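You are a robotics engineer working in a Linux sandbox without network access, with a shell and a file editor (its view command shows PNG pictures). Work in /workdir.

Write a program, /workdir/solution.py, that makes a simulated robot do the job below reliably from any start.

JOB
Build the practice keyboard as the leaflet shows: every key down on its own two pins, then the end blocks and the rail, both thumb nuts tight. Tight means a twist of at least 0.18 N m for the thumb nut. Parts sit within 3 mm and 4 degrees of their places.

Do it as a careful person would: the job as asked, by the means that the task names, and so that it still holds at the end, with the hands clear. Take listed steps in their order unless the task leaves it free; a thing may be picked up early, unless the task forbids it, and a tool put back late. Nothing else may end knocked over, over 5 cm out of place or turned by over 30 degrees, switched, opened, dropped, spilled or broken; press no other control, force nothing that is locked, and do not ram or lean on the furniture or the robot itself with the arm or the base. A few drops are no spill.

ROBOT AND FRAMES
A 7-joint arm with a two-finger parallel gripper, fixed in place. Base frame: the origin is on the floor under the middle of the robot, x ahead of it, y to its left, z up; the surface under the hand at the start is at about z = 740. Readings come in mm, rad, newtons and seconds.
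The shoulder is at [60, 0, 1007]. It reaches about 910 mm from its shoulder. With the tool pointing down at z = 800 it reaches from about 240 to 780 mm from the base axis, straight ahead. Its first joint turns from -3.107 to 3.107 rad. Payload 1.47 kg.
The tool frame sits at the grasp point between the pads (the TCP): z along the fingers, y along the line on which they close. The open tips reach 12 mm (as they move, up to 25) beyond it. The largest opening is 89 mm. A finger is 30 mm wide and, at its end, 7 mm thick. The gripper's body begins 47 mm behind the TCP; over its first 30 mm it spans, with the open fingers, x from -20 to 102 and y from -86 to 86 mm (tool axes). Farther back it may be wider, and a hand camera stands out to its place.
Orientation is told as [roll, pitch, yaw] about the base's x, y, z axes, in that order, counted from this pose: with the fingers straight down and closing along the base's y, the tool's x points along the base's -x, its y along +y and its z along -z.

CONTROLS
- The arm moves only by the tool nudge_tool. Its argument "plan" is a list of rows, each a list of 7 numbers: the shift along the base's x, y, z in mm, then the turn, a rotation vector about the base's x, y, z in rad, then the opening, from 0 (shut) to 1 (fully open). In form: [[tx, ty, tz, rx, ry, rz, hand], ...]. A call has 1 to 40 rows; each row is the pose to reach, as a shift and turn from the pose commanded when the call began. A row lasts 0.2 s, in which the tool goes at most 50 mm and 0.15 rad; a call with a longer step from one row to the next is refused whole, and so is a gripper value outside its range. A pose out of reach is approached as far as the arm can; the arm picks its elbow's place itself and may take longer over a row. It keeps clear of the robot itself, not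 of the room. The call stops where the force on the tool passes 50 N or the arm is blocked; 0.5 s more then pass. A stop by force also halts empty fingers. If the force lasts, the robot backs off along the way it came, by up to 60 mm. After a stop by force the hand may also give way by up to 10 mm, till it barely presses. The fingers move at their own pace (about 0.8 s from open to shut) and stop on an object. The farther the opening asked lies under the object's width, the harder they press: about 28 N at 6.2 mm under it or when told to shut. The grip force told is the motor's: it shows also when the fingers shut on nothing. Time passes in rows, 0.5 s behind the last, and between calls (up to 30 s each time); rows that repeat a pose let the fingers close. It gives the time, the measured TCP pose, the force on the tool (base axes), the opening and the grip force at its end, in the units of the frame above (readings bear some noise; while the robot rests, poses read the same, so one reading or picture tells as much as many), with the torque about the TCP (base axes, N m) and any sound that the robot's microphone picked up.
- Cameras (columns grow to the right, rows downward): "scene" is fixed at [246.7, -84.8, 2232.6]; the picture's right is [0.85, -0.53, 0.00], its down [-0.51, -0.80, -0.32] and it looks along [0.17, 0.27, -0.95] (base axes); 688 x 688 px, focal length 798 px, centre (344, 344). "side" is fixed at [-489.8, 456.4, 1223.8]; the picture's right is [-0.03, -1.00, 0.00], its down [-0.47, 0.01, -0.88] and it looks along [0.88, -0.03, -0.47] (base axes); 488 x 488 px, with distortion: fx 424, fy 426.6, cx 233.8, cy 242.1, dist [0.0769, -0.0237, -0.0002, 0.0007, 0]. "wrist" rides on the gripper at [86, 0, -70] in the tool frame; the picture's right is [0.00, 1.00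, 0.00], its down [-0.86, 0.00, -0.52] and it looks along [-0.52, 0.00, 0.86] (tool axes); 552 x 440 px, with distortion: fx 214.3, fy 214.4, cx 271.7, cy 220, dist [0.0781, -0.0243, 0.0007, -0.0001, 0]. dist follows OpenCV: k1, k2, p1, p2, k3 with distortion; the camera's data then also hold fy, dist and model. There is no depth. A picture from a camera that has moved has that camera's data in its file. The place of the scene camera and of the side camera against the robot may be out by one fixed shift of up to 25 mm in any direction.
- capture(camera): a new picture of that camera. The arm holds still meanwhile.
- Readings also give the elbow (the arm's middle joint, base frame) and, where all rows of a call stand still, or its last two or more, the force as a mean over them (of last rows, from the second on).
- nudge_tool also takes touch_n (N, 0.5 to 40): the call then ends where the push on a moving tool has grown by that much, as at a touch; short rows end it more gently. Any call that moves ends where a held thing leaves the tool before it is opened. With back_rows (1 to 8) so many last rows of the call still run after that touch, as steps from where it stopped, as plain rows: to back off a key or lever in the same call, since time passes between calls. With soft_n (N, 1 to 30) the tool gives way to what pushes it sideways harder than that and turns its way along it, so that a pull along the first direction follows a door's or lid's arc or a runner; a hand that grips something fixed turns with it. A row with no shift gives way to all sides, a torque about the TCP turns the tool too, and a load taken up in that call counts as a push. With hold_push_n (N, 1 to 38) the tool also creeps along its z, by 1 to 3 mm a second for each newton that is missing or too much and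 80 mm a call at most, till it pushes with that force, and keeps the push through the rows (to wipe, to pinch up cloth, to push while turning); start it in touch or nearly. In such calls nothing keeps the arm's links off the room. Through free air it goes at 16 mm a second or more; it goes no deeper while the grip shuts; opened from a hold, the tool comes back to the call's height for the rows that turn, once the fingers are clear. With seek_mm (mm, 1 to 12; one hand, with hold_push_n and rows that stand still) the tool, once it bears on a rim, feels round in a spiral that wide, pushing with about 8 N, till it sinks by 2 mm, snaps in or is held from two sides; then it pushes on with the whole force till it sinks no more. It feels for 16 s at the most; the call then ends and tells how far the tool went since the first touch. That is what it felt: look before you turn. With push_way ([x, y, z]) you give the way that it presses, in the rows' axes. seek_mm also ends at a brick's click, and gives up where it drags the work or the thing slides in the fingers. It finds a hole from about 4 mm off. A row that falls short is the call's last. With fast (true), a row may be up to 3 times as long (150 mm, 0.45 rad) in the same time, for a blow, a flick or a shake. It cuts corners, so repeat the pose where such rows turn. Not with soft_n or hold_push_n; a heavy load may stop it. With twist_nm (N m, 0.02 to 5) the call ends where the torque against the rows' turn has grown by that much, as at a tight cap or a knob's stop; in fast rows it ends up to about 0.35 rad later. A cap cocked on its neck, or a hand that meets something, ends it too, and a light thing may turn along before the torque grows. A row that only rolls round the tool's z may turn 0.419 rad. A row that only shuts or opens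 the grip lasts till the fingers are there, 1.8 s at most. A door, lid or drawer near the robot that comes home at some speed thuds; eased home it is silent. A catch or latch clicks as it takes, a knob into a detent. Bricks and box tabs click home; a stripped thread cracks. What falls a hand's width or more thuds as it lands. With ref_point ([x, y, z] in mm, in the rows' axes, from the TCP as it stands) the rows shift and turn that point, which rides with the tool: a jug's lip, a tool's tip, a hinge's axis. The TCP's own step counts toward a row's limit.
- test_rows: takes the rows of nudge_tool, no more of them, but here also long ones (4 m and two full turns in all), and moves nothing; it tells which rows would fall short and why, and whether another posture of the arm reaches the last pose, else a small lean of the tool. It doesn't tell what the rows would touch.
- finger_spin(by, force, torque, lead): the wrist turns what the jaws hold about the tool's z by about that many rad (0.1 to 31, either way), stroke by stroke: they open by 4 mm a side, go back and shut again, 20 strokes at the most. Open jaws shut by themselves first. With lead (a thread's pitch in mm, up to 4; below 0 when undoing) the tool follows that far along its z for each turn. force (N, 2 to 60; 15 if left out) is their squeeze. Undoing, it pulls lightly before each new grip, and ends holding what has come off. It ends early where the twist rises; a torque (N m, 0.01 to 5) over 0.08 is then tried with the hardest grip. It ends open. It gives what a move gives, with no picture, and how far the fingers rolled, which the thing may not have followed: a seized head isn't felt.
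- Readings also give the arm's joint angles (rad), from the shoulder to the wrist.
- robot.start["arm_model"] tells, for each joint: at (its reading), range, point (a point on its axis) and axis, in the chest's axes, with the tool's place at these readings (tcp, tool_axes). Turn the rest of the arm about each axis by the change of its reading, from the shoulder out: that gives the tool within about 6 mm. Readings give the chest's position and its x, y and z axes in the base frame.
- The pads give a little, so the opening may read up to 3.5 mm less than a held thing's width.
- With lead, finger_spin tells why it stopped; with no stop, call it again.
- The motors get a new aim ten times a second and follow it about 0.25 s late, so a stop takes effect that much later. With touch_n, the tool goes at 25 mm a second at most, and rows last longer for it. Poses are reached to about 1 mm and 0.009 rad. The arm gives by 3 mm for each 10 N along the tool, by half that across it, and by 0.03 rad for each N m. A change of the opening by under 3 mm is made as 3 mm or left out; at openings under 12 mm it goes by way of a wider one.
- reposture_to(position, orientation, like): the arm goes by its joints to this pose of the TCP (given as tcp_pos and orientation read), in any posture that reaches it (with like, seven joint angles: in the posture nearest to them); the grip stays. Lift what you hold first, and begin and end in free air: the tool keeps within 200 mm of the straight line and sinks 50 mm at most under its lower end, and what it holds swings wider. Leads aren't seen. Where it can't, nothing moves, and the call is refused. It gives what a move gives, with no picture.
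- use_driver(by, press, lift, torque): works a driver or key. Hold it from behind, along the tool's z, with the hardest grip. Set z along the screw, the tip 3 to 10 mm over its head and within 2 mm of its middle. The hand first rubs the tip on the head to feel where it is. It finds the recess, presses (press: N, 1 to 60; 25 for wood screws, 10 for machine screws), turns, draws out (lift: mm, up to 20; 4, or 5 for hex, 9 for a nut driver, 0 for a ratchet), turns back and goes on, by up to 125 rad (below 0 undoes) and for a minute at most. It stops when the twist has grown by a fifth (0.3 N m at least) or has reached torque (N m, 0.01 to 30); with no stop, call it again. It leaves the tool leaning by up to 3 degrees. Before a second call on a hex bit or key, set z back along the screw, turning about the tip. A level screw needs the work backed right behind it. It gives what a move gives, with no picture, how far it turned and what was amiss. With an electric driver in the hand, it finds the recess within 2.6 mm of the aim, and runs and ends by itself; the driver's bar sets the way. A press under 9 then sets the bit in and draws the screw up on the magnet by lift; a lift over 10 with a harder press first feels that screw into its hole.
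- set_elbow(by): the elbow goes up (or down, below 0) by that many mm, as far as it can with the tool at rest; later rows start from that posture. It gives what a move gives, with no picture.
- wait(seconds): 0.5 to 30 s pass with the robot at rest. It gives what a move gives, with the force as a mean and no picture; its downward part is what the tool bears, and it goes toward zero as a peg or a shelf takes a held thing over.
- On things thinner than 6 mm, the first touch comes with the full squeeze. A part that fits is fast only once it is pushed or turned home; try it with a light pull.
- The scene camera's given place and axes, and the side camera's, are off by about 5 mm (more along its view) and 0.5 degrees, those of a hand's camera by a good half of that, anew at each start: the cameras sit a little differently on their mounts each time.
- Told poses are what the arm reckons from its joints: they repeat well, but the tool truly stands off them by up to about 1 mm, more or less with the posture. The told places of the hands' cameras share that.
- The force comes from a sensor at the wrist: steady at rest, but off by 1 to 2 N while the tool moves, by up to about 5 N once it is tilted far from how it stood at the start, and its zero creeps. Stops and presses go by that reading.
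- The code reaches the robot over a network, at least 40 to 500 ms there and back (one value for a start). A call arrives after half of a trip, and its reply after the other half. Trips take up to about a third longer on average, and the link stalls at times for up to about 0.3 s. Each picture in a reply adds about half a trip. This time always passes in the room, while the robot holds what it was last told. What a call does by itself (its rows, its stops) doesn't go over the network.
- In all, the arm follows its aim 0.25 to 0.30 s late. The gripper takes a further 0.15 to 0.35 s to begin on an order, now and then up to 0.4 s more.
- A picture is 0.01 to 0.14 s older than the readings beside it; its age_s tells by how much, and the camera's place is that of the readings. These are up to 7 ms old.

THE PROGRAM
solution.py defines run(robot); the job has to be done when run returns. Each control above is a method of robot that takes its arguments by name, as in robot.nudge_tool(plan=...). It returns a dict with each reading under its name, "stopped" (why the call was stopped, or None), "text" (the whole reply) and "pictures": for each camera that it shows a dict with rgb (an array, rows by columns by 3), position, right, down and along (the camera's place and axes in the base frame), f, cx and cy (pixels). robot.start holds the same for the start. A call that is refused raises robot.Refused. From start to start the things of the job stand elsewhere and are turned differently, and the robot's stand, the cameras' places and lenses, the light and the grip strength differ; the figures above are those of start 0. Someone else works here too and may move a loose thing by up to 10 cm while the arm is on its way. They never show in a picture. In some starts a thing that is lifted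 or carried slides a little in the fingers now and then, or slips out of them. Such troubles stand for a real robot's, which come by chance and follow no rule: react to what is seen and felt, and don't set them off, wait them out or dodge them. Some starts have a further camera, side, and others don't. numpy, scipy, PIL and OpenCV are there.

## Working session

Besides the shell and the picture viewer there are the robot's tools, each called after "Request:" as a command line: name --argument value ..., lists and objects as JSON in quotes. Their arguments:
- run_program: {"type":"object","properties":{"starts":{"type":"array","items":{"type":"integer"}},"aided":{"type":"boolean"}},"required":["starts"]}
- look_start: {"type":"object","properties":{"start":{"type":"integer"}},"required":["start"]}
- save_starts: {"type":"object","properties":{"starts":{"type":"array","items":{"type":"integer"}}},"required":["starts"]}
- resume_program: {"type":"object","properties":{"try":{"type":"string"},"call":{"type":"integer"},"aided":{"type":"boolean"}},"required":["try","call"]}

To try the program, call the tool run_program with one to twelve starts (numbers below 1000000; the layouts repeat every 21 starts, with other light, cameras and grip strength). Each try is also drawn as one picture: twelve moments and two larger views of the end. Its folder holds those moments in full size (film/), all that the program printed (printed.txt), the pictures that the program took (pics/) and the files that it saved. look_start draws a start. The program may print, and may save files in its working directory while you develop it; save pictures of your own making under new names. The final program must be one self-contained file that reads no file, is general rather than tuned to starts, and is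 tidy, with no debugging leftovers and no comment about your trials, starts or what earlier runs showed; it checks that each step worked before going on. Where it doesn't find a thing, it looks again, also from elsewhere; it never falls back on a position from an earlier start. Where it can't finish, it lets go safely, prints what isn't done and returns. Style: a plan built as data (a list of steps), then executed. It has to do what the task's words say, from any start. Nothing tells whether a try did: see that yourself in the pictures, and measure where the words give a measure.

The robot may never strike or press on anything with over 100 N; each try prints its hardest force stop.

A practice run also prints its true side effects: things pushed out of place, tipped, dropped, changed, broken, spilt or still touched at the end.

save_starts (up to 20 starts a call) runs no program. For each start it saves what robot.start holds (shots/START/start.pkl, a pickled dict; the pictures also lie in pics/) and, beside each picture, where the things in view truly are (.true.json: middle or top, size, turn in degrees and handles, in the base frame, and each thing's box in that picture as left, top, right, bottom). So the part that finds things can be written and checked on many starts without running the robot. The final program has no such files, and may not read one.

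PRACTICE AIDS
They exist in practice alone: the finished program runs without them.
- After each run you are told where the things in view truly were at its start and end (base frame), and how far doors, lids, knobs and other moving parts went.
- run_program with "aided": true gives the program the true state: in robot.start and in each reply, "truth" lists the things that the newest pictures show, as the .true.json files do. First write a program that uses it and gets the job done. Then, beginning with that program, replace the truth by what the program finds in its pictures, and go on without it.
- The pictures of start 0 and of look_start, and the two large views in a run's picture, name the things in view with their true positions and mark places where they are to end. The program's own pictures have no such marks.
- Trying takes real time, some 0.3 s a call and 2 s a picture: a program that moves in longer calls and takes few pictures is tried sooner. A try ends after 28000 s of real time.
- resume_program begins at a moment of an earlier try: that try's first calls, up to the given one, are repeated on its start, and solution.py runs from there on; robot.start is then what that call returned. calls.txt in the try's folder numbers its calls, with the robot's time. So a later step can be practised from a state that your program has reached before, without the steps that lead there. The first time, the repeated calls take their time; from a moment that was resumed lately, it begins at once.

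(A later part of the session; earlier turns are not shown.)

```bash
cd /workdir && cat src/2_vision.py
```

```text
# ---------------------------------------------------------------------------- pictures

# Means and spreads of log(red / green), log(blue / green), log(green), less those of the table.
COLOURS = {
    "green": [((0.0, 0.0, -0.05), (0.06, 0.06, 0.35)), ((0.02, -0.04, -0.9), (0.08, 0.1, 0.5)),
              ((-0.17, -0.11, -0.3), (0.1, 0.08, 0.4))],
    "ivory": [((0.22, 0.13, 0.58), (0.05, 0.06, 0.25))],
    "wood": [((0.37, -0.16, 0.25), (0.07, 0.09, 0.25)), ((0.28, -0.02, 0.6), (0.06, 0.06, 0.15))],
    "flank": [((0.36, -0.36, -0.7), (0.09, 0.14, 0.35))],
    "red": [((1.08, 0.22, -0.85), (0.17, 0.1, 0.3)), ((0.72, 0.22, -0.25), (0.12, 0.07, 0.2))],
    "black": [((0.21, 0.14, -1.1), (0.06, 0.1, 0.55))],
    "mahogany": [((0.58, 0.06, -0.9), (0.15, 0.1, 0.4)), ((0.38, 0.15, -0.15), (0.07, 0.06, 0.25))],
    "brass": [((0.52, -1.0, -0.1), (0.14, 0.32, 0.35)), ((0.25, -0.4, 0.7), (0.12, 0.25, 0.15))],
}

GRID, CELLS = 4, 600                # the table is mapped in so many cells of so many mm each way


def log_colours(rgb):
    logs = np.log(cv2.GaussianBlur(rgb.astype(np.float32), (0, 0), 0.6) + 6)
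    return np.dstack([logs[..., 0] - logs[..., 1], logs[..., 2] - logs[..., 1], logs[..., 1]])


def table_colour(rgb):
    """The green of the table in this picture, against which all other colours are told."""
    colours = log_colours(rgb).reshape(-1, 3)
    lit = colours[colours[:, 2] > 3.7]
    limit = min(np.percentile(lit[:, 0], 8) + 0.07, -0.02)
    return np.median(lit[lit[:, 0] < limit], axis=0)


def told_pose(picture):
    axes = np.column_stack([picture["right"], picture["down"], picture["along"]])
    return pose(picture["position"], turn_of(axes))


def sample(image, uv):
    """The image at the pixel places uv; 0 outside of it."""
    flat_uv = uv.reshape(-1, 2).astype(np.float32)
    count = len(flat_uv)
    flat_uv = np.vstack([flat_uv, np.zeros((1024 - count % 1024, 2), np.float32)]).reshape(-1, 1024, 2)
    values = cv2.remap(image, flat_uv, None, cv2.INTER_LINEAR)
    return values.reshape(-1, *image.shape[2:])[:count].reshape(uv.shape[:-1] + image.shape[2:])


def hidden(points, eye, boxes):
    """Which of the points are hidden from the eye by the boxes (all in one frame)."""
    rays = eye - points
    rays = np.where(np.abs(rays) < 1e-9, 1e-9, rays)
    covered = np.zeros(len(points), bool)
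    for box in boxes:
        low, high = np.reshape(box, (3, 2)).T
        a, b = (low + 0.05 - points) / rays, (high - 0.05 - points) / rays
        enter, leave = np.minimum(a, b).max(1), np.maximum(a, b).min(1)
        covered |= (leave > np.maximum(enter, 0)) & (enter < 1)
    return covered


class View:
    """A picture with the pose of its camera and the solids that are known to be in its way."""

    def __init__(self, picture, camera, green, tool=None):
        self.image = picture["rgb"].astype(np.float32)
        self.camera, self.tool = camera, tool
        self.focal = np.array([picture["f"], picture.get("fy", picture["f"])])
        self.centre = np.array([picture["cx"], picture["cy"]]) - 0.45
        self.lens = np.array(picture.get("dist", np.zeros(5)), float)
        self.solids = []                                    # (pose, boxes)
        self.colours = log_colours(picture["rgb"]) - green.astype(np.float32)
        likely = {name: sum(np.exp(-0.5 * (((self.colours - np.float32(mean)) / np.float32(spread)) ** 2).sum(2))
                            for mean, spread in modes) for name, modes in COLOURS.items()}
        total = sum(likely.values()) + 1e-4
        self.chance = {name: value / total for name, value in likely.items()}
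        brightness = self.colours[..., 2]
        around = cv2.dilate(brightness, np.ones((9, 9), np.uint8))
        self.chance["hole"] = np.clip((around - brightness) / 0.5, 0, 1) * (brightness < -0.4)

    def pixels(self, seen):
        """The pixel places of points that are given in the camera's frame."""
        depth = np.maximum(seen[..., 2], 1e-3)
        x, y = seen[..., 0] / depth, seen[..., 1] / depth
        r2 = np.minimum(x * x + y * y, 3.2)
        k1, k2, p1, p2, k3 = self.lens
        gain = 1 + r2 * (k1 + r2 * (k2 + r2 * k3))
        bent = np.stack([x * gain + 2 * p1 * x * y + p2 * (r2 + 2 * x * x),
                         y * gain + p1 * (r2 + 2 * y * y) + 2 * p2 * x * y], -1)
        return np.clip(bent * self.focal + self.centre, -1e4, 1e4)

    def project(self, points):
        return self.pixels(apply(inv(self.camera), points))

    def shows(self, points):
        uv = self.project(points)
        free = (uv > 3).all(1) & (uv < np.array(self.image.shape[1::-1]) - 4).all(1)
        for T, boxes in self.solids:
            back = inv(T)
            free &= ~hidden(apply(back, points), apply(back, self.camera[:3, 3]), boxes)
        return free

    def chance_at(self, colour, points):
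        if colour.startswith("not "):
            return 1 - self.chance_at(colour[4:], points)
        return sample(self.chance[colour], self.project(points))


def match(view, probes, places, level):
    """How well the probes fit at each of the places (x, y, yaw): from 0 to 1."""
    cos, sin = np.cos(places[:, 2:3]), np.sin(places[:, 2:3])
    score = np.ones(len(places))
    for colour, points in probes:
        x, y, z = points.T
        world = np.stack([places[:, :1] + cos * x - sin * y, places[:, 1:2] + sin * x + cos * y,
                          np.broadcast_to(level + z, (len(places), len(z)))], -1)
        score *= 0.02 + view.chance_at(colour, world.astype(np.float32)).mean(1)
    return score ** (1 / len(probes))


def polish(view, probes, place, level, steps=((3, 0.04), (2, 0.025), (1.5, 0.015), (1, 0.01), (0.7, 0.005))):
    """Climbs to the best match near a place, by steps of (shift, turn)."""
    for shift, turn in steps:
        places = place + lattice(*[np.arange(-2, 3)] * 3) * (shift, shift, turn)
        scores = match(view, probes, places, level)
        weights = np.exp((scores - scores.max()) / 0.004)
        place = weights @ places / weights.sum()
    return scores.max(), place


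def search(view, shape, level, spots):
    """The poses at which the shape lies on the table, with its anchor among the spots; best first."""
    colour, anchor_y = shape.anchor
    spots = spots[view.chance_at(colour, np.c_[spots, np.full(len(spots), level + shape.height)]) > 0.45]
    spots = spots[::len(spots) // 2500 + 1]
    yaws = np.zeros(1) if shape is THUMB_NUT else np.arange(0, 2 * np.pi if anchor_y else np.pi, np.radians(5))
    if shape is THUMB_NUT:
        spots = (spots[:, None] + lattice((-4, 4), (-4, 4))).reshape(-1, 2)
    if not len(spots):
        return []
    places = np.vstack([np.c_[spots + anchor_y * np.array([np.sin(yaw), -np.cos(yaw)]), np.full(len(spots), yaw)]
                        for yaw in yaws])
    rough = [(name, points[::len(points) // 6 + 1]) for name, points in shape.probes]
    scores = np.concatenate([match(view, rough, chunk, level) for chunk in np.array_split(places, len(yaws))])
    anchors = np.tile(spots, (len(yaws), 1))
    found = []
    for _ in range(30):
        best = scores.argmax()
        if scores[best] < 0.6 * shape.least_match:
            break
        scores[norm(anchors - anchors[best], axis=1) < max(16, shape.width)] = 0
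        score, (x, y, yaw) = polish(view, shape.probes, places[best], level)
        if score > shape.least_match:
            found.append((score, flat(x, y, level, yaw)))
    kept = []
    for score, T in sorted(found, key=lambda hit: -hit[0]):
        offsets = [np.abs(apply(inv(other), T[:3, 3])) for _, other in kept]
        if all(x > 15 or y > shape.half_length + 8 for x, y, _ in offsets):
            kept.append((score, T))
    return kept


def search_bed(view, parts, level, spots):
    """The best match and pose of the key bed with these parts, as (shape, seat), on it."""
    faces = [(colour, apply(seat, corners)) for shape, seat in [(KEY_BED, np.eye(4)), *parts]
             for colour, corners in shape.faces if colour != "hole"]
    groups = {}
    for x, y in lattice(np.arange(-122, 123, 6.1), np.arange(-95, 96, 9.5)):
        depths = [cv2.pointPolygonTest(corners[:, :2].astype(np.float32), (x, y), True) for _, corners in faces]
        over = [(corners[0, 2], depth, colour) for depth, (colour, corners) in zip(depths, faces) if depth > -2]
        z, depth, colour = max(over)
        if depth > 3:
            groups.setdefault((colour, y > 0), []).append((x, y, z))
    rim = np.vstack([lattice((-140, 140), np.linspace(-90, 90, 5), [BOARD_TOP]),
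                     lattice(np.linspace(-110, 110, 5), (-113, 113), [BOARD_TOP])])
    chance = np.random.default_rng(0)
    probes = [(colour, chance.permutation(points)[:40]) for (colour, _), points in groups.items() if len(points) > 12]
    probes += [("green", chance.permutation(rim))] * 2
    rough = [(colour, points[:7]) for colour, points in probes[:-1]]
    places = np.vstack([np.c_[spots, np.full(len(spots), yaw)] for yaw in np.arange(0, 2 * np.pi, 0.09)])
    scores = np.concatenate([match(view, rough, chunk, level) for chunk in np.array_split(places, 70)])
    steps = ((5, 0.05), (3, 0.025), (2, 0.015), (1, 0.01))
    score, (x, y, yaw) = max((polish(view, probes, places[i], level, steps) for i in np.argsort(-scores)[:5]),
                             key=lambda hit: hit[0])
    return score, flat(x, y, level, yaw)


def name_white_key(view, T):
    """Which white key lies at T, by the hue of its dot and by its outline, and its pose."""
    grid = lattice(np.arange(-17, 17.1, 2), (-90, -87, -58, -52, -30, -5, 20), [20])
    guesses = []
    for key in WHITE_KEYS.values():
        _, (x, y, yaw) = polish(view, key.probes, np.r_[T[:2, 3], yaw_of(T)], T[2, 3], ((2, 0.02), (1, 0.01)))
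        place = flat(x, y, T[2, 3], yaw)
        head, hue = key.dot
        dot = np.array(disc(head, -73.3, 20, 6) + disc(head, -73.3, 20, 4))
        red, blue, _ = sample(view.colours, view.project(apply(place, dot))).mean(0) - COLOURS["ivory"][0][0]
        inside = hidden(grid - (0, 0, 1), np.array([0, 0, 1e5]), key.boxes)
        misfit = np.abs(view.chance_at("ivory", apply(place, grid)) - inside).mean()
        guesses.append((abs(wrap(np.arctan2(blue, red) - np.radians(hue))) + 4 * misfit, key, place))
    return min(guesses, key=lambda guess: guess[0])[1:]


def find_parts(view, shapes, level, spots):
    """The parts of these shapes that lie on the table among the spots, as (shape, pose)."""
    parts = []
    if any(shape.dot for shape in shapes):
        parts += [name_white_key(view, T) for _, T in search(view, WHITE_KEY, level, spots)]
    for shape in shapes:
        if not shape.dot:
            parts += [(shape, T) for _, T in search(view, shape, level, spots)]
    return parts


def table_spots(view, level):
    """A grid of the places within the arm's reach that the view shows on the table."""
    green = cv2.morphologyEx((view.chance["green"] > 0.8).astype(np.uint8), cv2.MORPH_OPEN, np.ones((7, 7)))
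    count, labels, stats, _ = cv2.connectedComponentsWithStats(green)
    spots = lattice(np.arange(-400, 1100, GRID), np.arange(-1000, 1000, GRID))
    if count < 2:
        return spots[:0]
    areas = stats[1:, cv2.CC_STAT_AREA]
    patches = np.isin(labels, 1 + np.flatnonzero(areas > 0.15 * areas.max()))
    hull = cv2.convexHull(np.argwhere(patches)[:, ::-1].astype(np.int32))
    table = cv2.fillConvexPoly(np.zeros(green.shape, np.float32), hull, 1)
    spots = spots[norm(spots, axis=1) < 1080]
    return spots[sample(table, view.project(np.c_[spots, np.full(len(spots), level)])) > 0.5]


def find_leaflet(view, level, spots):
    """The leaflet's pose and how well it matches."""
    def on_sheet(across, up):
        return np.array([(x, s * LEAFLET_RUN, s * LEAFLET_RISE) for x in across for s in up])

    across = np.linspace(-200, 200, 7)
    probes = [("ivory", on_sheet(across, (0.04, 0.3, 0.6, 0.96))),
              ("ivory", on_sheet((-202, 202), np.linspace(0.05, 0.95, 6))),
              ("green", lattice(across, [-10], [0])),
              ("not ivory", np.vstack([on_sheet((-224, 224), (0.1, 0.4, 0.7)), on_sheet(across, [1.06])]))]
    places = np.array([(x, y, np.arctan2(y, x) - np.pi / 2 + turn)
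                       for x, y in spots for turn in np.arange(-1.3, 1.31, 0.1)])
    scores = match(view, probes, places, level)
    steps = [(10, 0.05), (6, 0.03), (4, 0.02), (2, 0.01)]
    score, (x, y, yaw) = max((polish(view, probes, places[i], level, steps) for i in np.argsort(-scores)[:6]),
                             key=lambda hit: hit[0])
    return score, flat(x, y, level, yaw)


def trace(view, shape, T, reach):
    """Finds the shape's edges within reach pixels of where the pose T puts them.

    Gives the rim points found, their pixel places and normals, and how many were looked for.
    """
    visible = view.shows(apply(T, shape.rim))
    visible &= ~hidden(shape.rim, apply(inv(T), view.camera[:3, 3]), shape.boxes)
    points, colours = shape.rim[visible], shape.rim_colour[visible]
    if not len(points):
        return points, np.zeros((0, 2)), np.zeros((0, 2)), 0
    uv = view.project(apply(T, points))
    along = view.project(apply(T, points + shape.rim_along[visible])) - uv
    along /= norm(along, axis=1, keepdims=True) + 1e-9
    outward = along[:, ::-1] * (-1, 1)
    offsets = np.arange(-reach - 2.5, reach + 2.51, 0.25)
    line = uv[:, None] + offsets[:, None] * outward[:, None]
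    profile = sum(sample(view.image, line + k * along[:, None]) for k in (-0.8, 0, 0.8)) / 3
    slope = norm(profile[:, 4:] - profile[:, :-4], axis=2)
    offsets, line = offsets[2:-2], line[:, 2:-2]
    fitting = np.zeros_like(slope)
    for colour in set(colours):
        rows = colours == colour
        inner = sample(view.chance[colour], line[rows] - 1.8 * outward[rows, None])
        outer = sample(view.chance[colour], line[rows] + 1.8 * outward[rows, None])
        fitting[rows] = (0.1 + inner) * (1.4 - outer)
    peak = (slope >= np.roll(slope, 1, 1)) & (slope >= np.roll(slope, -1, 1)) & (np.abs(offsets) <= reach)
    merit = peak * np.sqrt(slope) * fitting * np.exp(-0.5 * (offsets / reach) ** 2)
    rows, best = np.arange(len(points)), merit.argmax(1)
    top = slope[rows, best]
    weight = np.maximum(slope - 0.5 * top[:, None], 0) * (np.abs(offsets - offsets[best, None]) <= 1.5)
    shift = weight @ offsets / (weight.sum(1) + 1e-9)
    good = (top > 4) & (merit[rows, best] > 0)
    return points[good], (uv + shift[:, None] * outward)[good], outward[good], len(points)


def adjust(views, shape, arrange, spread, reaches):
    """Fits numbers x, expected within spread of 0, to the shape's edges in the views.

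    arrange(x) puts the views' cameras in place and gives the shape's pose. The answer is that
    pose, x, and the share of the visible edges that were found where the fit puts them.
    """
    spread = np.array(spread, float)
    scaled = np.zeros(len(spread))

    def misses(scaled):
        T = arrange(scaled * spread)
        return np.concatenate([((view.project(apply(T, points)) - uv) * outward).sum(1)
                               for view, (points, uv, outward, _) in zip(views, edges)])

    def costs(scaled):
        miss = misses(scaled) / max(0.35, reach / 5)
        return np.r_[0.6 * np.sign(miss) * np.sqrt(np.log1p(miss ** 2)), scaled]

    for reach in reaches:
        edges = [trace(view, shape, arrange(scaled * spread), reach) for view in views]
        scaled = least_squares(costs, scaled, max_nfev=10).x
    looked_for = sum(count for *_, count in edges)
    share = (np.abs(misses(scaled)) < 0.8).sum() / max(looked_for, 25)
    return arrange(scaled * spread), scaled * spread, share


def refine(view, shape, T, spread, reaches=(6, 4, 2.5, 1.5, 1.5)):
    """The shape's pose near T from its edges, and the share of them that fit."""
    T, _, share = adjust([view], shape, lambda x: T @ nudged(x), spread, reaches)
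    return T, share
```

```bash
cd /workdir && cat src/3_arm.py
```

```text
# ---------------------------------------------------------------------------- the arm

DOWN = np.diag([-1.0, 1.0, -1.0, 1.0])                      # the tool at orientation [0, 0, 0]
FULL_OPENING = 89.0
ROW_SHIFT, ROW_TURN, MOST_ROWS = 45.0, 0.135, 40
CAMERA_MOUNT = pose((86.25, 0, -70), turn_of(np.array([[0, -0.8559, -0.5172], [1, 0, 0], [0, -0.5172, 0.8559]])))


def tip_depth(opening):
    """How far the finger tips reach beyond the TCP; the fingers swing on 55 mm links."""
    return np.sqrt(55.0 ** 2 - (opening / 2 - 9) ** 2) - 30


def hand_boxes(opening):
    """The hand, without its camera, as boxes in the tool frame."""
    inner, tip = opening / 2, tip_depth(opening)
    fingers = [(-16, 16, inner - 0.5, inner + 9, -60, tip + 1), (-21, 21, inner, inner + 16, -60, tip - 18),
               (-24, 24, inner + 2, inner + 44, -80, tip - 40)]
    mirrored = [(x0, x1, -y1, -y0, z0, z1) for x0, x1, y0, y1, z0, z1 in fingers]
    return fingers + mirrored + [(-40, 42, -66, 66, -150, -46)]


def hand_points(opening):
    boxes = hand_boxes(opening) + [(40, 110, -30, 30, -130, -47), (-50, 50, -50, 50, -260, -150)]
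    return np.vstack([box_points(box, 45) for box in boxes])


def finger_tips(opening):
    return lattice((-15, 15), (-opening / 2 - 7, opening / 2 + 7), [tip_depth(opening)])


class Kinematics:
    """The arm's geometry, to tell beforehand which poses it reaches and how."""

    def __init__(self, start):
        model = start["arm_model"]
        chest = pose(start["chest position"], turn_of(np.array(start["chest axes"]).T))
        self.zero, self.limits = np.array(model["at"]), np.array(model["range"])
        self.points = apply(chest, model["point"])
        self.axes = np.array(model["axis"]) @ chest[:3, :3].T
        self.axes /= norm(self.axes, axis=1, keepdims=True)
        self.tool = chest @ pose(model["tcp"], turn_of(np.array(model["tool_axes"]).T))
        self.shoulder, elbow, wrist = self.points[[1, 3, 5]]
        self.stretch = norm(elbow - self.shoulder) + norm(wrist - elbow)
        x, y, self.wrist_z = apply(inv(self.tool), wrist)
        self.wrist_offset = np.hypot(x, y)

    def forward(self, joints):
        """The tool's pose, and each joint's point and axis."""
        T, points, axes = np.eye(4), [], []
        for point, axis, angle in zip(self.points, self.axes, joints - self.zero):
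            points.append(T[:3, :3] @ point + T[:3, 3])
            axes.append(T[:3, :3] @ axis)
            turn = pose(turn=axis * angle)
            turn[:3, 3] = point - turn[:3, :3] @ point
            T = T @ turn
        return T @ self.tool, np.array(points), np.array(axes)

    def spare_reach(self, T):
        x, y, z = apply(inv(T), self.shoulder)
        return self.stretch - np.hypot(np.hypot(x, y) - self.wrist_offset, z - self.wrist_z)

    def polar(self, T):
        """Bearing and radius from the shoulder, height, wrist twist, and the lean about the tool's x and y."""
        x, y = T[:2, 3] - self.shoulder[:2]
        bearing = np.arctan2(y, x)
        R = T @ DOWN
        axis = np.cross(R[2, :3], (0, 0, 1))
        lean = axis / (norm(axis) + 1e-12) * np.arctan2(norm(axis), R[2, 2])
        twist = wrap(np.pi + bearing - yaw_of(R @ pose(turn=-lean)))
        return np.array([bearing, np.hypot(x, y), T[2, 3], twist, -lean[0], lean[1]])

    def from_polar(self, bearing, radius, height, twist=0.0, lean_x=0.0, lean_y=0.0):
        return (flat(*self.shoulder[:2], 0, bearing) @ flat(radius, 0, height, np.pi - twist) @ DOWN
                @ pose(turn=(lean_x, lean_y, 0)))

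    def solve(self, T):
        """Joint angles that reach T with the elbow well up, or None."""
        if self.spare_reach(T) < 7:
            return None
        bearing, _, _, twist, _, _ = self.polar(T)
        low, high = self.limits[:, 0] + 0.07, self.limits[:, 1] - 0.07
        for last in (twist, twist - np.sign(twist) * 2 * np.pi)[:1 + (abs(twist) > 2.4)]:
            joints = np.clip([bearing, 0.4, 0, 1.5, 0, 1.1, last], low, high)
            for _ in range(50):
                tool, points, axes = self.forward(joints)
                error = np.r_[(T - tool)[:3, 3] / 300, turn_of(T @ inv(tool))]
                if np.abs(error).max() < 1e-3:
                    break
                free = np.array([1, 1, 0.15, 1, 1, 1, 1]) * np.where((joints <= low) | (joints >= high), 0.02, 1)
                rates = np.vstack([np.cross(axes, tool[:3, 3] - points).T / 300, axes.T]) * free
                step = free * (rates.T @ np.linalg.solve(rates @ rates.T + 1e-5 * np.eye(6), error))
                joints = np.clip(joints + step * min(1, 0.4 / np.abs(step).max()), low, high)
            else:
                continue
            if abs(joints[2]) < 0.9:
                return joints
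        return None


class Arm:
    """Moves the tool. tool is where it was measured, aim where it is commanded to be."""

    def __init__(self, robot):
        self.robot = robot
        self.kinematics = Kinematics(robot.start)
        self.hand = 1.0
        self.note(robot.start)

    def note(self, reply):
        self.reply = reply
        self.tool = pose(reply["tcp_pos"], Rotation.from_euler("xyz", reply["orientation"]).as_rotvec()) @ DOWN
        self.aim = self.tool
        self.joints = np.array(reply["joint angles"])
        self.opening = reply["gripper_width"]

    def follow(self, poses, **options):
        """Runs through the poses, a row each; tells whether nothing stopped it."""
        for first in range(0, len(poses), MOST_ROWS):
            rows = poses[first:first + MOST_ROWS]
            plan = [[*map(float, (T - self.aim)[:3, 3]), *map(float, turn_of(T @ inv(self.aim))), self.hand]
                    for T in rows]
            self.note(self.robot.nudge_tool(plan=plan, **options))
            shift, turn = norm((self.tool - rows[-1])[:3, 3]), norm(turn_of(self.tool @ inv(rows[-1])))
            if self.reply["stopped"] or "out of reach" in self.reply["text"] and (shift > 3 or turn > 0.03):
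                return False
            if shift < 2.5 and turn < 0.02:
                self.aim = between(rows[-1], self.tool, 0.25)
        return True

    @staticmethod
    def rows(start, end, step=ROW_SHIFT):
        count = int(max(norm((end - start)[:3, 3]) / step, norm(turn_of(end @ inv(start))) / ROW_TURN)) + 1
        return [between(start, end, (i + 1) / count) for i in range(count)]

    def move(self, *targets, step=ROW_SHIFT):
        """Goes straight from target to target through free air."""
        poses = [self.aim]
        for target in targets:
            poses += self.rows(poses[-1], target, step)
        if not self.follow(poses[1:]):
            raise Trouble(f"a move was stopped: {self.reply['stopped'] or 'out of reach'}")

    def feel_to(self, target, force, step=5.0):
        """Goes straight to the target; tells whether it got there without a touch of that force."""
        return self.follow(self.rows(self.aim, target, step), touch_n=force)

    def rise_to(self, height, step=ROW_SHIFT):
        if self.aim[2, 3] < height - 1:
            self.move(raised(self.aim, height - self.aim[2, 3]), step=step)

    def settle(self, target, spots, within):
        """Closes in on the target till the spots (tool frame) are that near to their places.

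        The arm leaves out steps of under a millimetre or half a degree, so it backs off and
        comes in again, a little differently each time.
        """
        for k in range(14):
            miss = norm((apply(target, spots) - apply(self.tool, spots))[:, :2], axis=1)
            if (miss < np.multiply(within, 1 + 0.05 * k)).all() and abs((self.tool - target)[2, 3]) < 1.2:
                return
            away = pose((2.2 * np.cos(2.4 * k), 2.2 * np.sin(2.4 * k), 1.5)) @ target
            self.move(away @ pose(turn=(0, 0, (0.013 + 0.001 * k) * (-1) ** k)), target, step=10)

    def aim_jaws(self, opening):
        """Sets the opening that the next rows ask for."""
        self.hand = float(np.clip(opening / FULL_OPENING, 0, 1))

    def jaws(self, opening):
        self.aim_jaws(opening)
        self.follow([self.aim] * 2)

    def path(self, target, height, inward):
        """Up to the height, round the shoulder with the wrist inside its range, and down."""
        start, end = self.kinematics.polar(self.aim), self.kinematics.polar(target)
        start[3] = self.joints[6] + wrap(start[3] - self.joints[6])
        joints = self.kinematics.solve(target)
        if joints is None:
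            raise Trouble("a pose is out of reach")
        end[3] = joints[6] + wrap(end[3] - joints[6])
        start[2] = end[2] = max(height, min(start[2], end[2]))
        stations = [start, end]
        if inward:
            radius = max(min(start[1], end[1]) - inward, 300)
            stations[1:1] = [np.r_[s[0], radius, s[2:]] for s in (start, end)]
        poses = self.rows(self.aim, self.kinematics.from_polar(*start))
        for a, b in zip(stations, stations[1:]):
            swing, out, _, twist, *lean = b - a
            turn = abs(swing - twist) + norm(lean)
            count = int(max(np.hypot(swing * max(a[1], b[1]), out) / ROW_SHIFT, turn / ROW_TURN)) + 1
            poses += [self.kinematics.from_polar(*(a + (b - a) * (i + 1) / count)) for i in range(count)]
        return poses + self.rows(poses[-1], target, 25)

    def reposture(self, target, joints):
        orientation = Rotation.from_matrix((target @ DOWN)[:3, :3]).as_euler("xyz")
        try:
            self.note(self.robot.reposture_to(position=target[:3, 3].tolist(), orientation=orientation.tolist(),
                                              like=joints.tolist()))
        except self.robot.Refused:
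            pass

    def solids(self):
        """The arm and the hand as (pose, boxes), for what they hide."""
        points = np.vstack([self.kinematics.forward(self.joints)[1][[0, 1, 3, 5]], apply(self.tool, (0, 0, -100))])
        links = np.vstack([np.linspace(a, b, 6) for a, b in zip(points, points[1:])])
        return [(np.eye(4), [np.repeat(point, 2) + (-85, 85) * 3 for point in links]),
                (self.tool, hand_boxes(self.opening))]
```

```bash
cd /workdir && cat src/4_build.py
```

```text
# ---------------------------------------------------------------------------- the work

NOMINAL_TABLE = 740.0
TRAVEL_HEIGHT = 135.0           # of the TCP over the table: what it holds clears the studs
HOLD = pose(turn=(0, 0, -np.pi / 2)) @ DOWN                 # the tool on a part, camera to the rear
ON_TABLE = (6, 6, 1.0, 0.3, 0.3, 5)                         # how far a pose may be off, as for nudged()
ROUND_ON_TABLE = (6, 6, 1.0, 0.3, 0.3, 0.01)
IN_JAWS = (0.8, 4, 2, 4, 0.7, 1)
PLAY = 12.0                     # how much wider than a part the jaws open
CROWDED = 0.1                   # the share of the table under the fingers that may look taken up
NUT_PITCH, NUT_TORQUE = 1.0, 0.26


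def cells(spots):
    """The index of the spots in a map of the table."""
    return tuple(np.clip(np.round(spots / GRID).astype(int) + CELLS // 2, 0, CELLS - 1).T)


def grip_on(shape):
    """The tool's pose in the frame of a part that it holds for fitting."""
    return pose((0, shape.grip_y, shape.grip_z + tip_depth(shape.width))) @ HOLD


@dataclass(eq=False)
class Step:
    name: str
    shape: Shape
    seat: np.ndarray            # the part's pose on the key bed
    pin_top: float              # the highest thing that it goes on to
    under_fingers: float        # the highest thing that the finger tips come down over


class Builder:
    def __init__(self, robot):
        self.robot, self.arm = robot, Arm(robot)
        self.kinematics = self.arm.kinematics
        pictures = robot.start["pictures"]
        self.green = {name: table_colour(pictures[name]["rgb"]) for name in ("scene", "wrist")}
        self.scene_camera = told_pose(pictures["scene"])
        self.mount = CAMERA_MOUNT
        self.level = NOMINAL_TABLE
        self.bed = self.leaflet = None
        self.table = None                                   # a grid of spots on the table
        self.free = np.zeros((CELLS, CELLS), bool)          # where the table was seen bare
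        self.loose = []                                     # (shape, pose) of parts seen on the table
        self.done = []                                      # steps whose parts are on the bed
        self.held = None                                    # (shape, its pose in the tool frame)

    # ------------------------------------------------------------------ looking

    def scene_view(self):
        picture = self.robot.capture(camera="scene")["pictures"]["scene"]
        view = View(picture, self.scene_camera, self.green["scene"])
        view.solids += self.arm.solids()
        return view

    def wrist_view(self):
        picture = self.robot.capture(camera="wrist")["pictures"]["wrist"]
        tool = told_pose(picture) @ inv(CAMERA_MOUNT)       # its axes are told more finely than the tool's
        tool[:3, 3] = self.arm.tool[:3, 3]
        self.arm.tool = tool
        view = View(picture, tool @ self.mount, self.green["wrist"], tool)
        view.solids.append((tool, hand_boxes(self.arm.opening)))
        return view

    def aimed_at(self, point, twist, lean, distance):
        """The tool pose from which the wrist camera looks at the point, or None if it can't be had."""
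        bearing = self.kinematics.polar(pose(point))[0]
        tool = self.kinematics.from_polar(bearing, 0, 0, twist, 0, lean)
        tool[:3, 3] += point - apply(tool @ self.mount, (0, 0, distance))
        return tool if tool[2, 3] > self.level + 110 and self.can_take(tool) else None

    def lookouts(self):
        """Goes to one high place over the table after another, to see it from elsewhere."""
        middle = self.kinematics.polar(pose(np.r_[self.table.mean(0), 0]))[0]
        for swing, radius in ((0.75, 380), (-0.75, 380), (0, 330), (0.75, 600), (-0.75, 600), (0.35, 480), (-0.35, 480)):
            tool = self.kinematics.from_polar(middle + swing, radius, self.level + 310, lean_y=0.45)
            if self.can_take(tool):
                self.travel(tool)
                yield

    def survey(self):
        """Finds the leaflet and the key bed, and calibrates both cameras on the bed."""
        scene = self.scene_view()
        self.table = table_spots(scene, self.level)
        best, places = 0, self.lookouts()
        while True:
            score, leaflet = find_leaflet(scene, self.level, self.table[(self.table % 24 == 8).all(1)])
            if score > max(best, 0.7):
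                best, self.leaflet = score, leaflet
            beds = search(scene, KEY_BED, self.level, self.table)
            if beds and best > 0.88:
                break
            if next(places, "none left"):
                if beds:
                    break
                raise Trouble("the key bed is not to be seen")
            scene = self.scene_view()
        self.bed = beds[0][1]
        self.calibrate_wrist()
        seen = flat(*beds[0][1][:3, 3], yaw_of(beds[0][1]))
        rough = self.bed @ inv(seen) @ scene.camera

        def arrange(x):
            scene.camera = self.bed @ nudged(x) @ inv(self.bed) @ rough
            return self.bed

        arm, scene.solids = scene.solids, []
        adjust([scene], KEY_BED, arrange, (5, 5, 20, 0.8, 0.8, 2), (4, 2.5, 1.5))
        self.scene_camera, scene.solids = scene.camera, arm
        self.table = table_spots(scene, self.level)
        score, leaflet = find_leaflet(scene, self.level, self.table[(self.table % 24 == 8).all(1)])
        if score > 0.7:
            self.leaflet = leaflet
        self.remember(scene, self.table)
        self.note_free(scene)

    def spot_bed(self, view, within):
        """The key bed's pose by a search of a wrist view, or None."""
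        spots = self.bed[:2, 3] + lattice(*[np.arange(-within, within + 1, 5)] * 2)
        for level in self.level + np.array([0, 15, -15, 30, -30, 50, -50]):
            for _, T in search(view, KEY_BED, level, spots)[:1]:
                T, share = refine(view, KEY_BED, T, (8, 8, 12, 0.7, 0.7, 4), (10, 6, 4, 2.5, 1.5))
                if share > 0.5:
                    return T
        return None

    def calibrate_wrist(self):
        """Finds how the wrist camera sits on the hand, and the bed's pose, from several sides."""
        views, seen = [], []
        for twist, lean in ((-2.3, 0), (-1.3, 0.45), (-0.4, -0.1), (0.4, 0.4), (1.3, 0), (2.3, 0.45)):
            aims = (self.aimed_at(apply(self.bed, (0, 0, BOARD_TOP)), twist, lean, distance)
                    for distance in range(210, 400, 20))
            tool = next((aim for aim in aims if aim is not None), None)
            if tool is None:
                continue
            self.travel(tool)
            view = self.wrist_view()
            bed = self.spot_bed(view, 150)
            if bed is not None:
                self.bed = flat(*bed[:3, 3], yaw_of(bed))
                views.append(view)
                seen.append(inv(view.camera) @ bed)
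        if len(views) < 4:
            raise Trouble("the wrist camera does not see the key bed well enough")
        rough = self.bed

        def arrange(x):
            for view in views:
                view.camera = view.tool @ CAMERA_MOUNT @ nudged(x[:6])
            return rough @ nudged(np.r_[x[6:9], 0, 0, x[9]])

        def mismatch(x):
            bed, corners = arrange(x), KEY_BED.body(300)
            return np.r_[np.concatenate([(apply(view.camera @ T, corners) - apply(bed, corners)).ravel()
                                         for view, T in zip(views, seen)]), x[:6] / 3]

        guess = least_squares(mismatch, np.zeros(10), loss="soft_l1").x
        self.bed, x, share = adjust(views, KEY_BED, lambda x: arrange(guess + x),
                                    (3, 3, 3, 0.5, 0.5, 0.5, 3, 3, 3, 1), (4, 2.5, 1.5, 1.5))
        if share < 0.5:
            raise Trouble("the wrist camera's views of the key bed do not agree")
        self.mount = CAMERA_MOUNT @ nudged((guess + x)[:6])
        self.level = self.bed[2, 3]

    def on_bed(self, T, margin=0):
        x, y, _ = np.abs(apply(inv(self.bed), T[:3, 3]))
        return x < 130 + margin and y < 103 + margin

    def remember(self, view, spots, shapes=None):
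        """Notes the loose parts that the view shows, in place of older sightings of them."""
        shapes = shapes or [*WHITE_KEYS.values(), BLACK_KEY, END_BLOCK, RAIL, THUMB_NUT]
        found = [(shape, T) for shape, T in find_parts(view, shapes, self.level, spots) if not self.on_bed(T)]
        self.loose = found + [(shape, T) for shape, T in self.loose if all(apart(T, new) > 20 for _, new in found)]

    def sightings(self, shape):
        """Where a part of this shape was seen; when these give out, it looks again and from elsewhere."""
        def noted():
            while any(kind is shape for kind, _ in self.loose):
                index = min((i for i, (kind, _) in enumerate(self.loose) if kind is shape),
                            key=lambda i: apart(self.loose[i][1], self.bed))
                yield self.loose.pop(index)[1]

        yield from noted()
        self.remember(self.scene_view(), self.table)
        yield from noted()
        for _ in self.lookouts():
            self.remember(self.scene_view(), self.table)
            yield from noted()
        for _ in self.lookouts():
            self.remember(self.wrist_view(), self.table, [shape])
            yield from noted()

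    def measure_loose(self, view, shape, near):
        """The exact pose of the part that lies nearest to a sighting, or None."""
        spots = near[:2, 3] + lattice(*[np.arange(-180, 181, 3)] * 2)
        found = [(kind, T) for kind, T in find_parts(view, [shape], self.level, spots) if not self.on_bed(T)]
        for T in sorted((T for kind, T in found if kind is shape), key=lambda T: apart(T, near)):
            ways = [T, T @ flat(0, 0, 0, np.pi)] if shape is END_BLOCK else [T]
            fits = [refine(view, shape, way, ON_TABLE) for way in ways]
            if shape is END_BLOCK:
                bore = np.array(disc(0, 58.1, 31, 2))
                fits.sort(key=lambda fit: -view.chance_at("hole", apply(fit[0], bore)).mean())
            T, share = fits[0]
            if share > 0.45:
                return flat(*T[:2, 3], self.level, yaw_of(T))
        return None

    def measure_held(self, view):
        """Measures how the part sits between the fingers, where it may have slid."""
        shape, guess = self.held
        if self.arm.opening < 6:
            self.held = None
            raise Trouble("it has slipped out of the fingers")
        starts = lattice((0, -8, 8, -16, 16), (0, -5), (0, -0.09, 0.09, -0.2, 0.2, -0.35, 0.35))
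        seen, best = guess, 0
        for along, up, pitch in sorted(starts, key=lambda start: norm(start * (1, 2, 70))):
            slid = pose((along, 0, -up), (0, pitch, 0)) @ guess
            T, share = refine(view, shape, view.tool @ slid, IN_JAWS, (9, 5, 2.5, 1.5, 1.5))
            if share > best + 0.02:
                seen, best = inv(view.tool) @ T, share
            if best > 0.85:
                break
        if best < 0.5:
            raise Trouble("it is not to be seen between the fingers")
        slip = inv(guess) @ seen
        if abs(turn_of(slip)[0]) < 0.035 and abs(slip[2, 3]) < 3.2:
            # The grip tells height and pitch better than a picture does: only the hole's line of sight is taken.
            hole, eye, up = (0, shape.holes[0], shape.height), self.mount[:3, 3], guess[:3, 2]
            sight, seen = apply(seen, hole) - eye, guess @ flat(0, 0, 0, yaw_of(slip))
            expected = apply(seen, hole) - eye
            seen[:3, 3] += sight * (expected @ up) / (sight @ up) - expected
        self.held = shape, seen

    def measure_bed(self, view):
        """Follows the key bed, which is loose and may have been moved; tells whether the view shows it."""
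        if self.held:
            view.solids.append((view.tool @ self.held[1], grown(self.held[0].boxes, 2)))
        in_the_way, parts = view.solids, [(step.shape, step.seat) for step in self.done]

        def guesses():
            yield self.bed, (4, 2.5, 1.5, 1.5)
            yield self.bed, (14, 9, 6, 4, 2.5, 1.5)
            spots = self.bed[:2, 3] + lattice(*[np.arange(-150, 151, 7)] * 2)
            yield search_bed(view, parts, self.level, spots)[1], (10, 6, 4, 2.5, 1.5, 1.5)

        for guess, reaches in guesses():
            view.solids = in_the_way + [(guess @ seat, grown(shape.boxes, 1)) for shape, seat in parts]
            T, share = refine(view, KEY_BED, guess, (3, 3, 0.7, 0.05, 0.05, 1.5), reaches)
            if share > 0.6:
                self.bed = flat(*T[:3, 3], yaw_of(T))
                return True
        return False

    def find_bed(self):
        """Finds the key bed again, from farther off and from several sides."""
        for twist, lean in ((0, 0), (1.5, 0.2), (-1.5, 0.2), (2.6, 0), (0, 0.4)):
            aims = (self.aimed_at(self.bed[:3, 3], twist, lean, distance) for distance in (330, 290, 380))
            tool = next((aim for aim in aims if aim is not None), None)
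            if tool is not None:
                self.travel(tool)
                if self.measure_bed(self.wrist_view()):
                    return
        raise Trouble("the key bed is not to be seen")

    # ------------------------------------------------------------------ getting about

    def clearance(self, points):
        """How far the points stay from the leaflet."""
        if self.leaflet is None:
            return np.inf
        x, y, z = apply(inv(self.leaflet), points).T
        before = (z * LEAFLET_RUN - y * LEAFLET_RISE) / np.hypot(LEAFLET_RUN, LEAFLET_RISE)
        return np.max([np.abs(x) - LEAFLET_HALF, before, z - LEAFLET_RISE, y - LEAFLET_RUN - 60], axis=0).min()

    def can_take(self, tool, opening=FULL_OPENING, margin=15):
        """Whether the arm reaches the pose and stays clear of the leaflet in it."""
        if self.clearance(apply(tool, hand_points(opening))) < margin:
            return False
        joints = self.kinematics.solve(tool)
        if joints is None:
            return False
        elbow, wrist = self.kinematics.forward(joints)[1][[3, 5]]
        return self.clearance(np.linspace(elbow, wrist, 6)) > 75

    def carried_points(self):
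        """Points of the hand and of what it holds, in the tool frame."""
        if not self.held:
            return hand_points(FULL_OPENING)
        return np.vstack([hand_points(self.arm.opening), apply(self.held[1], self.held[0].body())])

    def free_way(self, target):
        """The rows of the shortest way to the pose that is clear of the leaflet and high over the studs."""
        points, ends = self.carried_points(), (self.arm.aim, target)
        wanted = min(25, *(self.clearance(apply(T, points)) - 3 for T in ends))
        hanging = max(T[2, 3] - apply(T, points)[:, 2].min() for T in self.arm.path(target, 0, 0))
        height = self.level + max(TRAVEL_HEIGHT, STUD_TOP + 18 + hanging)
        for extra, inward in ((0, 0), (0, 40), (0, 100), (60, 0), (60, 100), (0, 200), (0, 400), (200, 0), (200, 200)):
< truncated lines 300-382 >
..._scale = 0.14 if shape is BLACK_KEY else 0.2
        tilts = sorted(product(np.radians(np.arange(0, 61, 6)), rolls, skews),
                       key=lambda tilt: norm(np.divide(tilt, (0.9, roll_scale, 0.4))))
        body, best, patience = shape.body(4), None, 300
        for (lean, roll, skew), (x, y, width), turn in product(tilts, holds, turns):
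            def placed(roll, skew):
                tool = flat(0, 0, 0, turn + skew) @ pose(turn=(0, roll, 0)) @ pose(turn=(lean, 0, 0)) @ HOLD
                tool[:2, 3] = (x, y) - apply(tool, (-5, 0, tip_depth(width) - 8))[:2]
                tool[2, 3] = 3.5 - apply(tool, finger_tips(width))[:, 2].min()
                return tool

            tool = placed(roll, skew)
            if self.kinematics.spare_reach(raised(T @ tool, 35)) < 9:
                continue
            across, sideways, depth = apply(inv(tool), body).T
            sideways = sideways[(np.abs(across) < 22) & (depth < tip_depth(width) + 2)]
            opening = max(np.ptp(sideways), width) + PLAY
            tool = T @ tool @ pose((0, (sideways.max() + sideways.min()) / 2, 0))
            tool = raised(tool, max(0, self.level + 3 - apply(tool, finger_tips(min(opening, FULL_OPENING)))[:, 2].min()))
            if opening > FULL_OPENING or apply(tool, hand_points(opening))[:, 2].min() < self.level + 0.5:
                continue
            taken_up = crowding(tool, opening)
            if (best is None or taken_up < best[0] - 0.03) and self.can_grip(tool, opening):
                best = taken_up, (tool, opening, width, inv(placed(0, 0)))
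            patience -= best is not None
            if best is not None and (best[0] < CROWDED or not patience):
                break
        if best is None:
            raise Trouble("it lies out of reach")
        return best[1]

    def examine(self, shape, T):
        """Looks closely at a sighting; gives the part's exact pose, or None if it isn't there, and the view."""
        self.arm.aim_jaws(FULL_OPENING)
        for _ in range(3):
            way = next(self.plain_grips(shape, T), None)
            if way is not None:
                tool = self.over(way @ grip_on(shape))
            else:
                aims = (self.aimed_at(T[:3, 3], twist, lean, distance) for distance in (220, 260, 310, 380)
                        for twist, lean in ((0, 0.55), (0, 0.8), (0, 1.0), (0, 1.2), (2.7, 0), (-2.7, 0), (1.6, 0), (-1.6, 0)))
                tool = next((aim for aim in aims if aim is not None), None)
                if tool is None:
                    return None, None
            self.travel(tool)
            view = self.wrist_view()
            found = self.measure_loose(view, shape, T)
            if found is None or apart(found, T) < 20 and (shape is not END_BLOCK or found[:2, 1] @ T[:2, 1] > 0):
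                break
            T = found
        return found, view

    def locate(self, shape):
        for sighting in self.sightings(shape):
            T, view = self.examine(shape, sighting)
            if T is not None:
                view.solids.append((T, grown(shape.boxes, 2 if shape is not THUMB_NUT else 5)))
                return T, view
        raise Trouble(f"no {shape.name} is to be seen on the table")

    def take(self, shape, T, tool, opening, width, sitting):
        """Shuts the jaws on the part at T with the tool at that pose, and lifts it."""
        self.loose.insert(0, (shape, T))
        self.arm.aim_jaws(opening)
        self.travel(self.over(tool))
        self.arm.move(raised(tool, 35), step=25)
        seen, share = refine(self.wrist_view(), shape, T, ON_TABLE if shape is not THUMB_NUT else ROUND_ON_TABLE)
        if share < 0.45:
            raise Trouble("it is no longer where it was seen")
        tool = flat(*seen[:2, 3], T[2, 3], yaw_of(seen)) @ inv(T) @ tool
        self.arm.move(raised(tool, 33), step=10)
        if not self.arm.feel_to(tool, 6):
            raise Trouble("the fingers met something on their way down")
        self.arm.jaws(0)
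        if not width - 5.5 < self.arm.opening < max(width + 2.5, opening - PLAY - 2):
            raise Trouble(f"the grip is {self.arm.opening:.0f} mm wide instead of {width:.0f}")
        self.loose.pop(0)
        self.held = shape, pose((inv(tool) @ self.arm.tool)[:3, 3] * (-1, 0, -1)) @ sitting
        self.arm.move(raised(self.arm.aim, 10), step=5)
        self.arm.move(raised(tool, 35), self.over(tool), step=25)
        self.measure_held(self.wrist_view())

    def note_free(self, view, near=None):
        """Notes which spots of the table the view shows bare and which taken up."""
        spots = self.table if near is None else self.table[norm(self.table - near[:2, 3], axis=1) < 170]
        points = np.c_[spots, np.full(len(spots), self.level)]
        shown = view.shows(points)
        self.free[cells(spots[shown])] = view.chance_at("green", points[shown]) > 0.5

    def free_spot(self):
        """A bare place on the table where the held part can be laid down and then taken plainly."""
        shape, sitting = self.held
        free = self.free.copy()
        free[cells(apply(self.bed, box_points((-135, 135, -108, 108, 0, 0), 2))[:, :2])] = False
        room = cv2.distanceTransform(cv2.medianBlur(free.astype(np.uint8), 3), cv2.DIST_L2, 5) * GRID
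        offsets = self.table - self.kinematics.shoulder[:2]
        middles = self.table[(norm(offsets, axis=1) > 330) & (norm(offsets, axis=1) < 680)
                             & (room[cells(self.table)] > shape.width / 2 + 12) & (self.table % (2 * GRID) == 0).all(1)]
        places = np.vstack([np.c_[middles, np.full(len(middles), yaw)] for yaw in np.arange(0, 2 * np.pi, np.pi / 18)])
        along = np.c_[-np.sin(places[:, 2]), np.cos(places[:, 2])]
        margin = np.min([room[cells(places[:, :2] + y * along)] for y in np.linspace(-1, 1, 13) * shape.half_length], axis=0)
        bearing = np.arctan2(*(places[:, :2] - self.kinematics.shoulder[:2]).T[::-1])
        twist = wrap(np.pi + bearing - places[:, 2] - yaw_of(inv(sitting) @ DOWN))
        costs = (25 * np.maximum(shape.width / 2 + 30 - margin, 0) + 70 * np.abs(twist)
                 + 0.6 * norm(places[:, :2] - self.arm.tool[:2, 3], axis=1))
        for index in np.argsort(costs)[:3000:3]:
            T = flat(*places[index, :2], self.level, places[index, 2])
            if (margin[index] > shape.width / 2 + 12 and self.can_grip(T @ inv(sitting), shape.width + PLAY)
                    and next(self.plain_grips(shape, T), None) is not None):
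                return T
        raise Trouble("there is no free place to lay it down")

    def lay_down(self):
        """Lays the held part on a bare place of the table."""
        shape = self.held[0]
        self.note_free(self.scene_view())
        spot = self.free_spot()
        for _ in range(8):
            self.travel(self.over(spot @ inv(self.held[1])))
            view = self.wrist_view()
            self.measure_held(view)
            view.solids.append((view.tool @ self.held[1], grown(shape.boxes, 5)))
            self.note_free(view, spot)
            planned, spot = spot, self.free_spot()
            if apart(spot, planned) > 40:
                continue
            tool = spot @ inv(self.held[1])
            self.travel(self.over(tool))
            self.arm.feel_to(raised(tool, 35), 4)
            if self.arm.reply["stopped"] is None:
                self.arm.feel_to(raised(tool, -1), 4, 3)
            if (self.arm.tool - tool)[2, 3] < 6:
                self.arm.jaws(self.arm.opening + PLAY)
                self.held = None
                self.loose.insert(0, (shape, spot))
                self.arm.move(raised(self.arm.aim, 35), self.over(tool), step=15)
                return
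            self.arm.move(raised(self.arm.aim, 35), self.over(tool), step=15)
            self.free[cells(apply(spot, shape.body(2))[:, :2])] = False
            spot = self.free_spot()
        raise Trouble("it can't be laid down")

    def pick(self, shape):
        """Takes a part of this shape in the grip that it is fitted with."""
        for _ in range(3):
            T, view = self.locate(shape)
            crowding = self.crowding(view, T)
            for way in self.plain_grips(shape, T):
                tool, opening = way @ grip_on(shape), shape.width + PLAY
                if crowding(tool, opening) < CROWDED:
                    return self.take(shape, way, tool, opening, shape.width, inv(grip_on(shape)))
            self.take(shape, T, *self.reaching_grip(shape, T, crowding))
            self.lay_down()
        raise Trouble("it can't be taken in the grip that it is fitted with")

    # ------------------------------------------------------------------ fitting

    def tool_for(self, step, height):
        """The tool's pose that has the held part over its seat with its underside at this height."""
        return self.bed @ raised(step.seat, height - step.seat[2, 3]) @ inv(self.held[1])

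    def held_height(self):
        return apply(inv(self.bed) @ self.arm.tool, self.held[1][:3, 3])[2]

    def hover(self, step, height):
        """Holds the part over its seat, and measures the part and the bed in one picture."""
        for _ in range(5):
            target = self.tool_for(step, height)
            if apart(target, self.arm.aim) > 8:
                self.travel(self.tool_for(step, STUD_TOP + 14))
                target = self.arm.aim
            else:
                self.arm.move(target, step=10)
            view = self.wrist_view()
            self.measure_held(view)
            if not self.measure_bed(view):
                self.find_bed()
            elif self.held_height() < height + 8 and apart(self.tool_for(step, height), target) < 8:
                return
        raise Trouble("the key bed does not stay where it is")

    def lower(self, step):
        """Brings the held part over its pins and lowers it on them as far as the fingers can go."""
        shape = step.shape
        if shape is RAIL or shape is THUMB_NUT:
            turns = (0, np.pi) if shape is RAIL else np.arange(0, 2 * np.pi, np.pi / 2)
            step.seat = min((step.seat @ flat(0, 0, 0, turn) for turn in turns),
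                            key=lambda seat: abs(self.kinematics.polar(self.bed @ seat @ HOLD)[3]))
        hover = step.pin_top + 4
        holes = [(0, y, 0) for y in shape.holes]
        for k in range(7):
            self.hover(step, hover)
            aside = pose(0.6 * (k > 1) * np.array([np.cos(2.4 * k), np.sin(2.4 * k), 0]))
            self.arm.settle(aside @ self.tool_for(step, hover), apply(self.held[1], holes), (0.4, 0.6)[:len(holes)])
            tips = apply(inv(self.held[1]), finger_tips(self.arm.opening))[:, 2].min()
            lowest = max(step.seat[2, 3] + 1, step.under_fingers + 1.5 - tips)
            if shape is THUMB_NUT:
                lowest = STUD_TOP - 8
            arrived = self.arm.feel_to(raised(self.arm.aim, lowest - self.held_height()), 7, 1.5)
            print(step.name, "reached", round(self.held_height(), 1), "of", round(lowest, 1))
            if arrived or self.held_height() < lowest + 3 or shape is THUMB_NUT:
                return
            self.arm.move(raised(self.arm.aim, hover - self.held_height()), step=4)
        raise Trouble("it does not go on to its pins")

    def let_go(self):
        shape, self.held = self.held[0], None
        self.arm.jaws(self.arm.opening + 6)
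        self.arm.move(raised(self.arm.aim, 20), step=10)
        self.arm.aim_jaws(FULL_OPENING)
        self.arm.rise_to(self.level + TRAVEL_HEIGHT)

    def press_home(self, step):
        """Presses the part down with the shut fingers; gives how high it then stands over its seat."""
        top = max(box[5] for box in step.shape.boxes)
        home = self.bed @ step.seat @ pose((0, 0, top + tip_depth(0))) @ HOLD
        self.arm.aim_jaws(0)
        self.arm.move(raised(home, 45), raised(home, 30), step=12)
        for force in (5, 15):
            self.arm.feel_to(raised(home, -4), force, 3)
            proud = (self.arm.tool - home)[2, 3]
            print(step.name, "proud", round(proud, 1))
            if proud < 1.5:
                break
        self.arm.move(raised(home, 30), step=10)
        return proud

    def fit(self, step):
        self.lower(step)
        if step.shape is THUMB_NUT:
            for _ in range(6):
                self.arm.note(self.robot.finger_spin(by=31, torque=NUT_TORQUE, lead=NUT_PITCH))
                print(self.arm.reply["text"])
        self.let_go()
        view = self.wrist_view()
        self.measure_bed(view)
        T, share = refine(view, step.shape, self.bed @ step.seat, (2, 2, 4, 3, 1, 2))
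        off = inv(self.bed @ step.seat) @ T
        print("   seated", np.round(off[:3, 3], 1), np.round(np.degrees(turn_of(off)), 2), round(share, 2))
        if step.shape is not THUMB_NUT:
            self.press_home(step)
        self.done.append(step)

    def recover(self):
        """After a trouble: frees the hand and takes it up out of the way."""
        if self.held and self.arm.opening > 6:
            self.arm.rise_to(self.level + TRAVEL_HEIGHT, 10)
            self.lay_down()
        self.held = None
        self.arm.jaws(min(self.arm.opening + PLAY, FULL_OPENING))
        self.arm.move(raised(self.arm.aim, 20), self.over(self.arm.aim), step=15)

    def carry_out(self, step):
        for _ in range(4):
            try:
                self.pick(step.shape)
                self.fit(step)
                return True
            except Trouble as trouble:
                print(f"{step.name}: {trouble}")
                self.recover()
        return False


def key_step(name, shape, x, under_fingers):
    rear_hole = shape.half_length - 12
    return Step(name, shape, flat(x, REAR_PIN_Y - rear_hole, FELT_TOP), REAR_PIN_TOP, under_fingers)


def make_plan():
    """The leaflet's steps, in its order."""
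    keys_top, black_top, blocks_top = FELT_TOP + 20, FELT_TOP + 31.2, BOARD_TOP + 31
    white = zip(WHITE_KEYS.values(), (-87.1, -58.75, -30.4, -16.95, 10.07, 36.93, 63.9, 82.25))
    black = zip(("C", "D", "F", "G", "A"), (-72.85, -44.65, -3.36, 23.5, 50.36))
    sides = (("left", -STUD_X), ("right", STUD_X))
    return [
        *(key_step(f"key {key.name}", key, x, keys_top if key.name in ("F", "high C") else FELT_TOP) for key, x in white),
        *(key_step(f"key {name} sharp", BLACK_KEY, x, keys_top) for name, x in black),
        *(Step(f"{side} end block", END_BLOCK, flat(x, 0.1, BOARD_TOP), STUD_TOP, keys_top) for side, x in sides),
        Step("rail", RAIL, flat(0, STUD_Y, blocks_top, np.pi / 2), STUD_TOP, black_top),
        *(Step(f"{side} thumb nut", THUMB_NUT, flat(x, STUD_Y, blocks_top + 12), STUD_TOP, blocks_top + 12)
          for side, x in sides),
    ]


def run(robot):
    builder = Builder(robot)
    builder.survey()
    for step in make_plan():
        if not builder.carry_out(step):
            return
```

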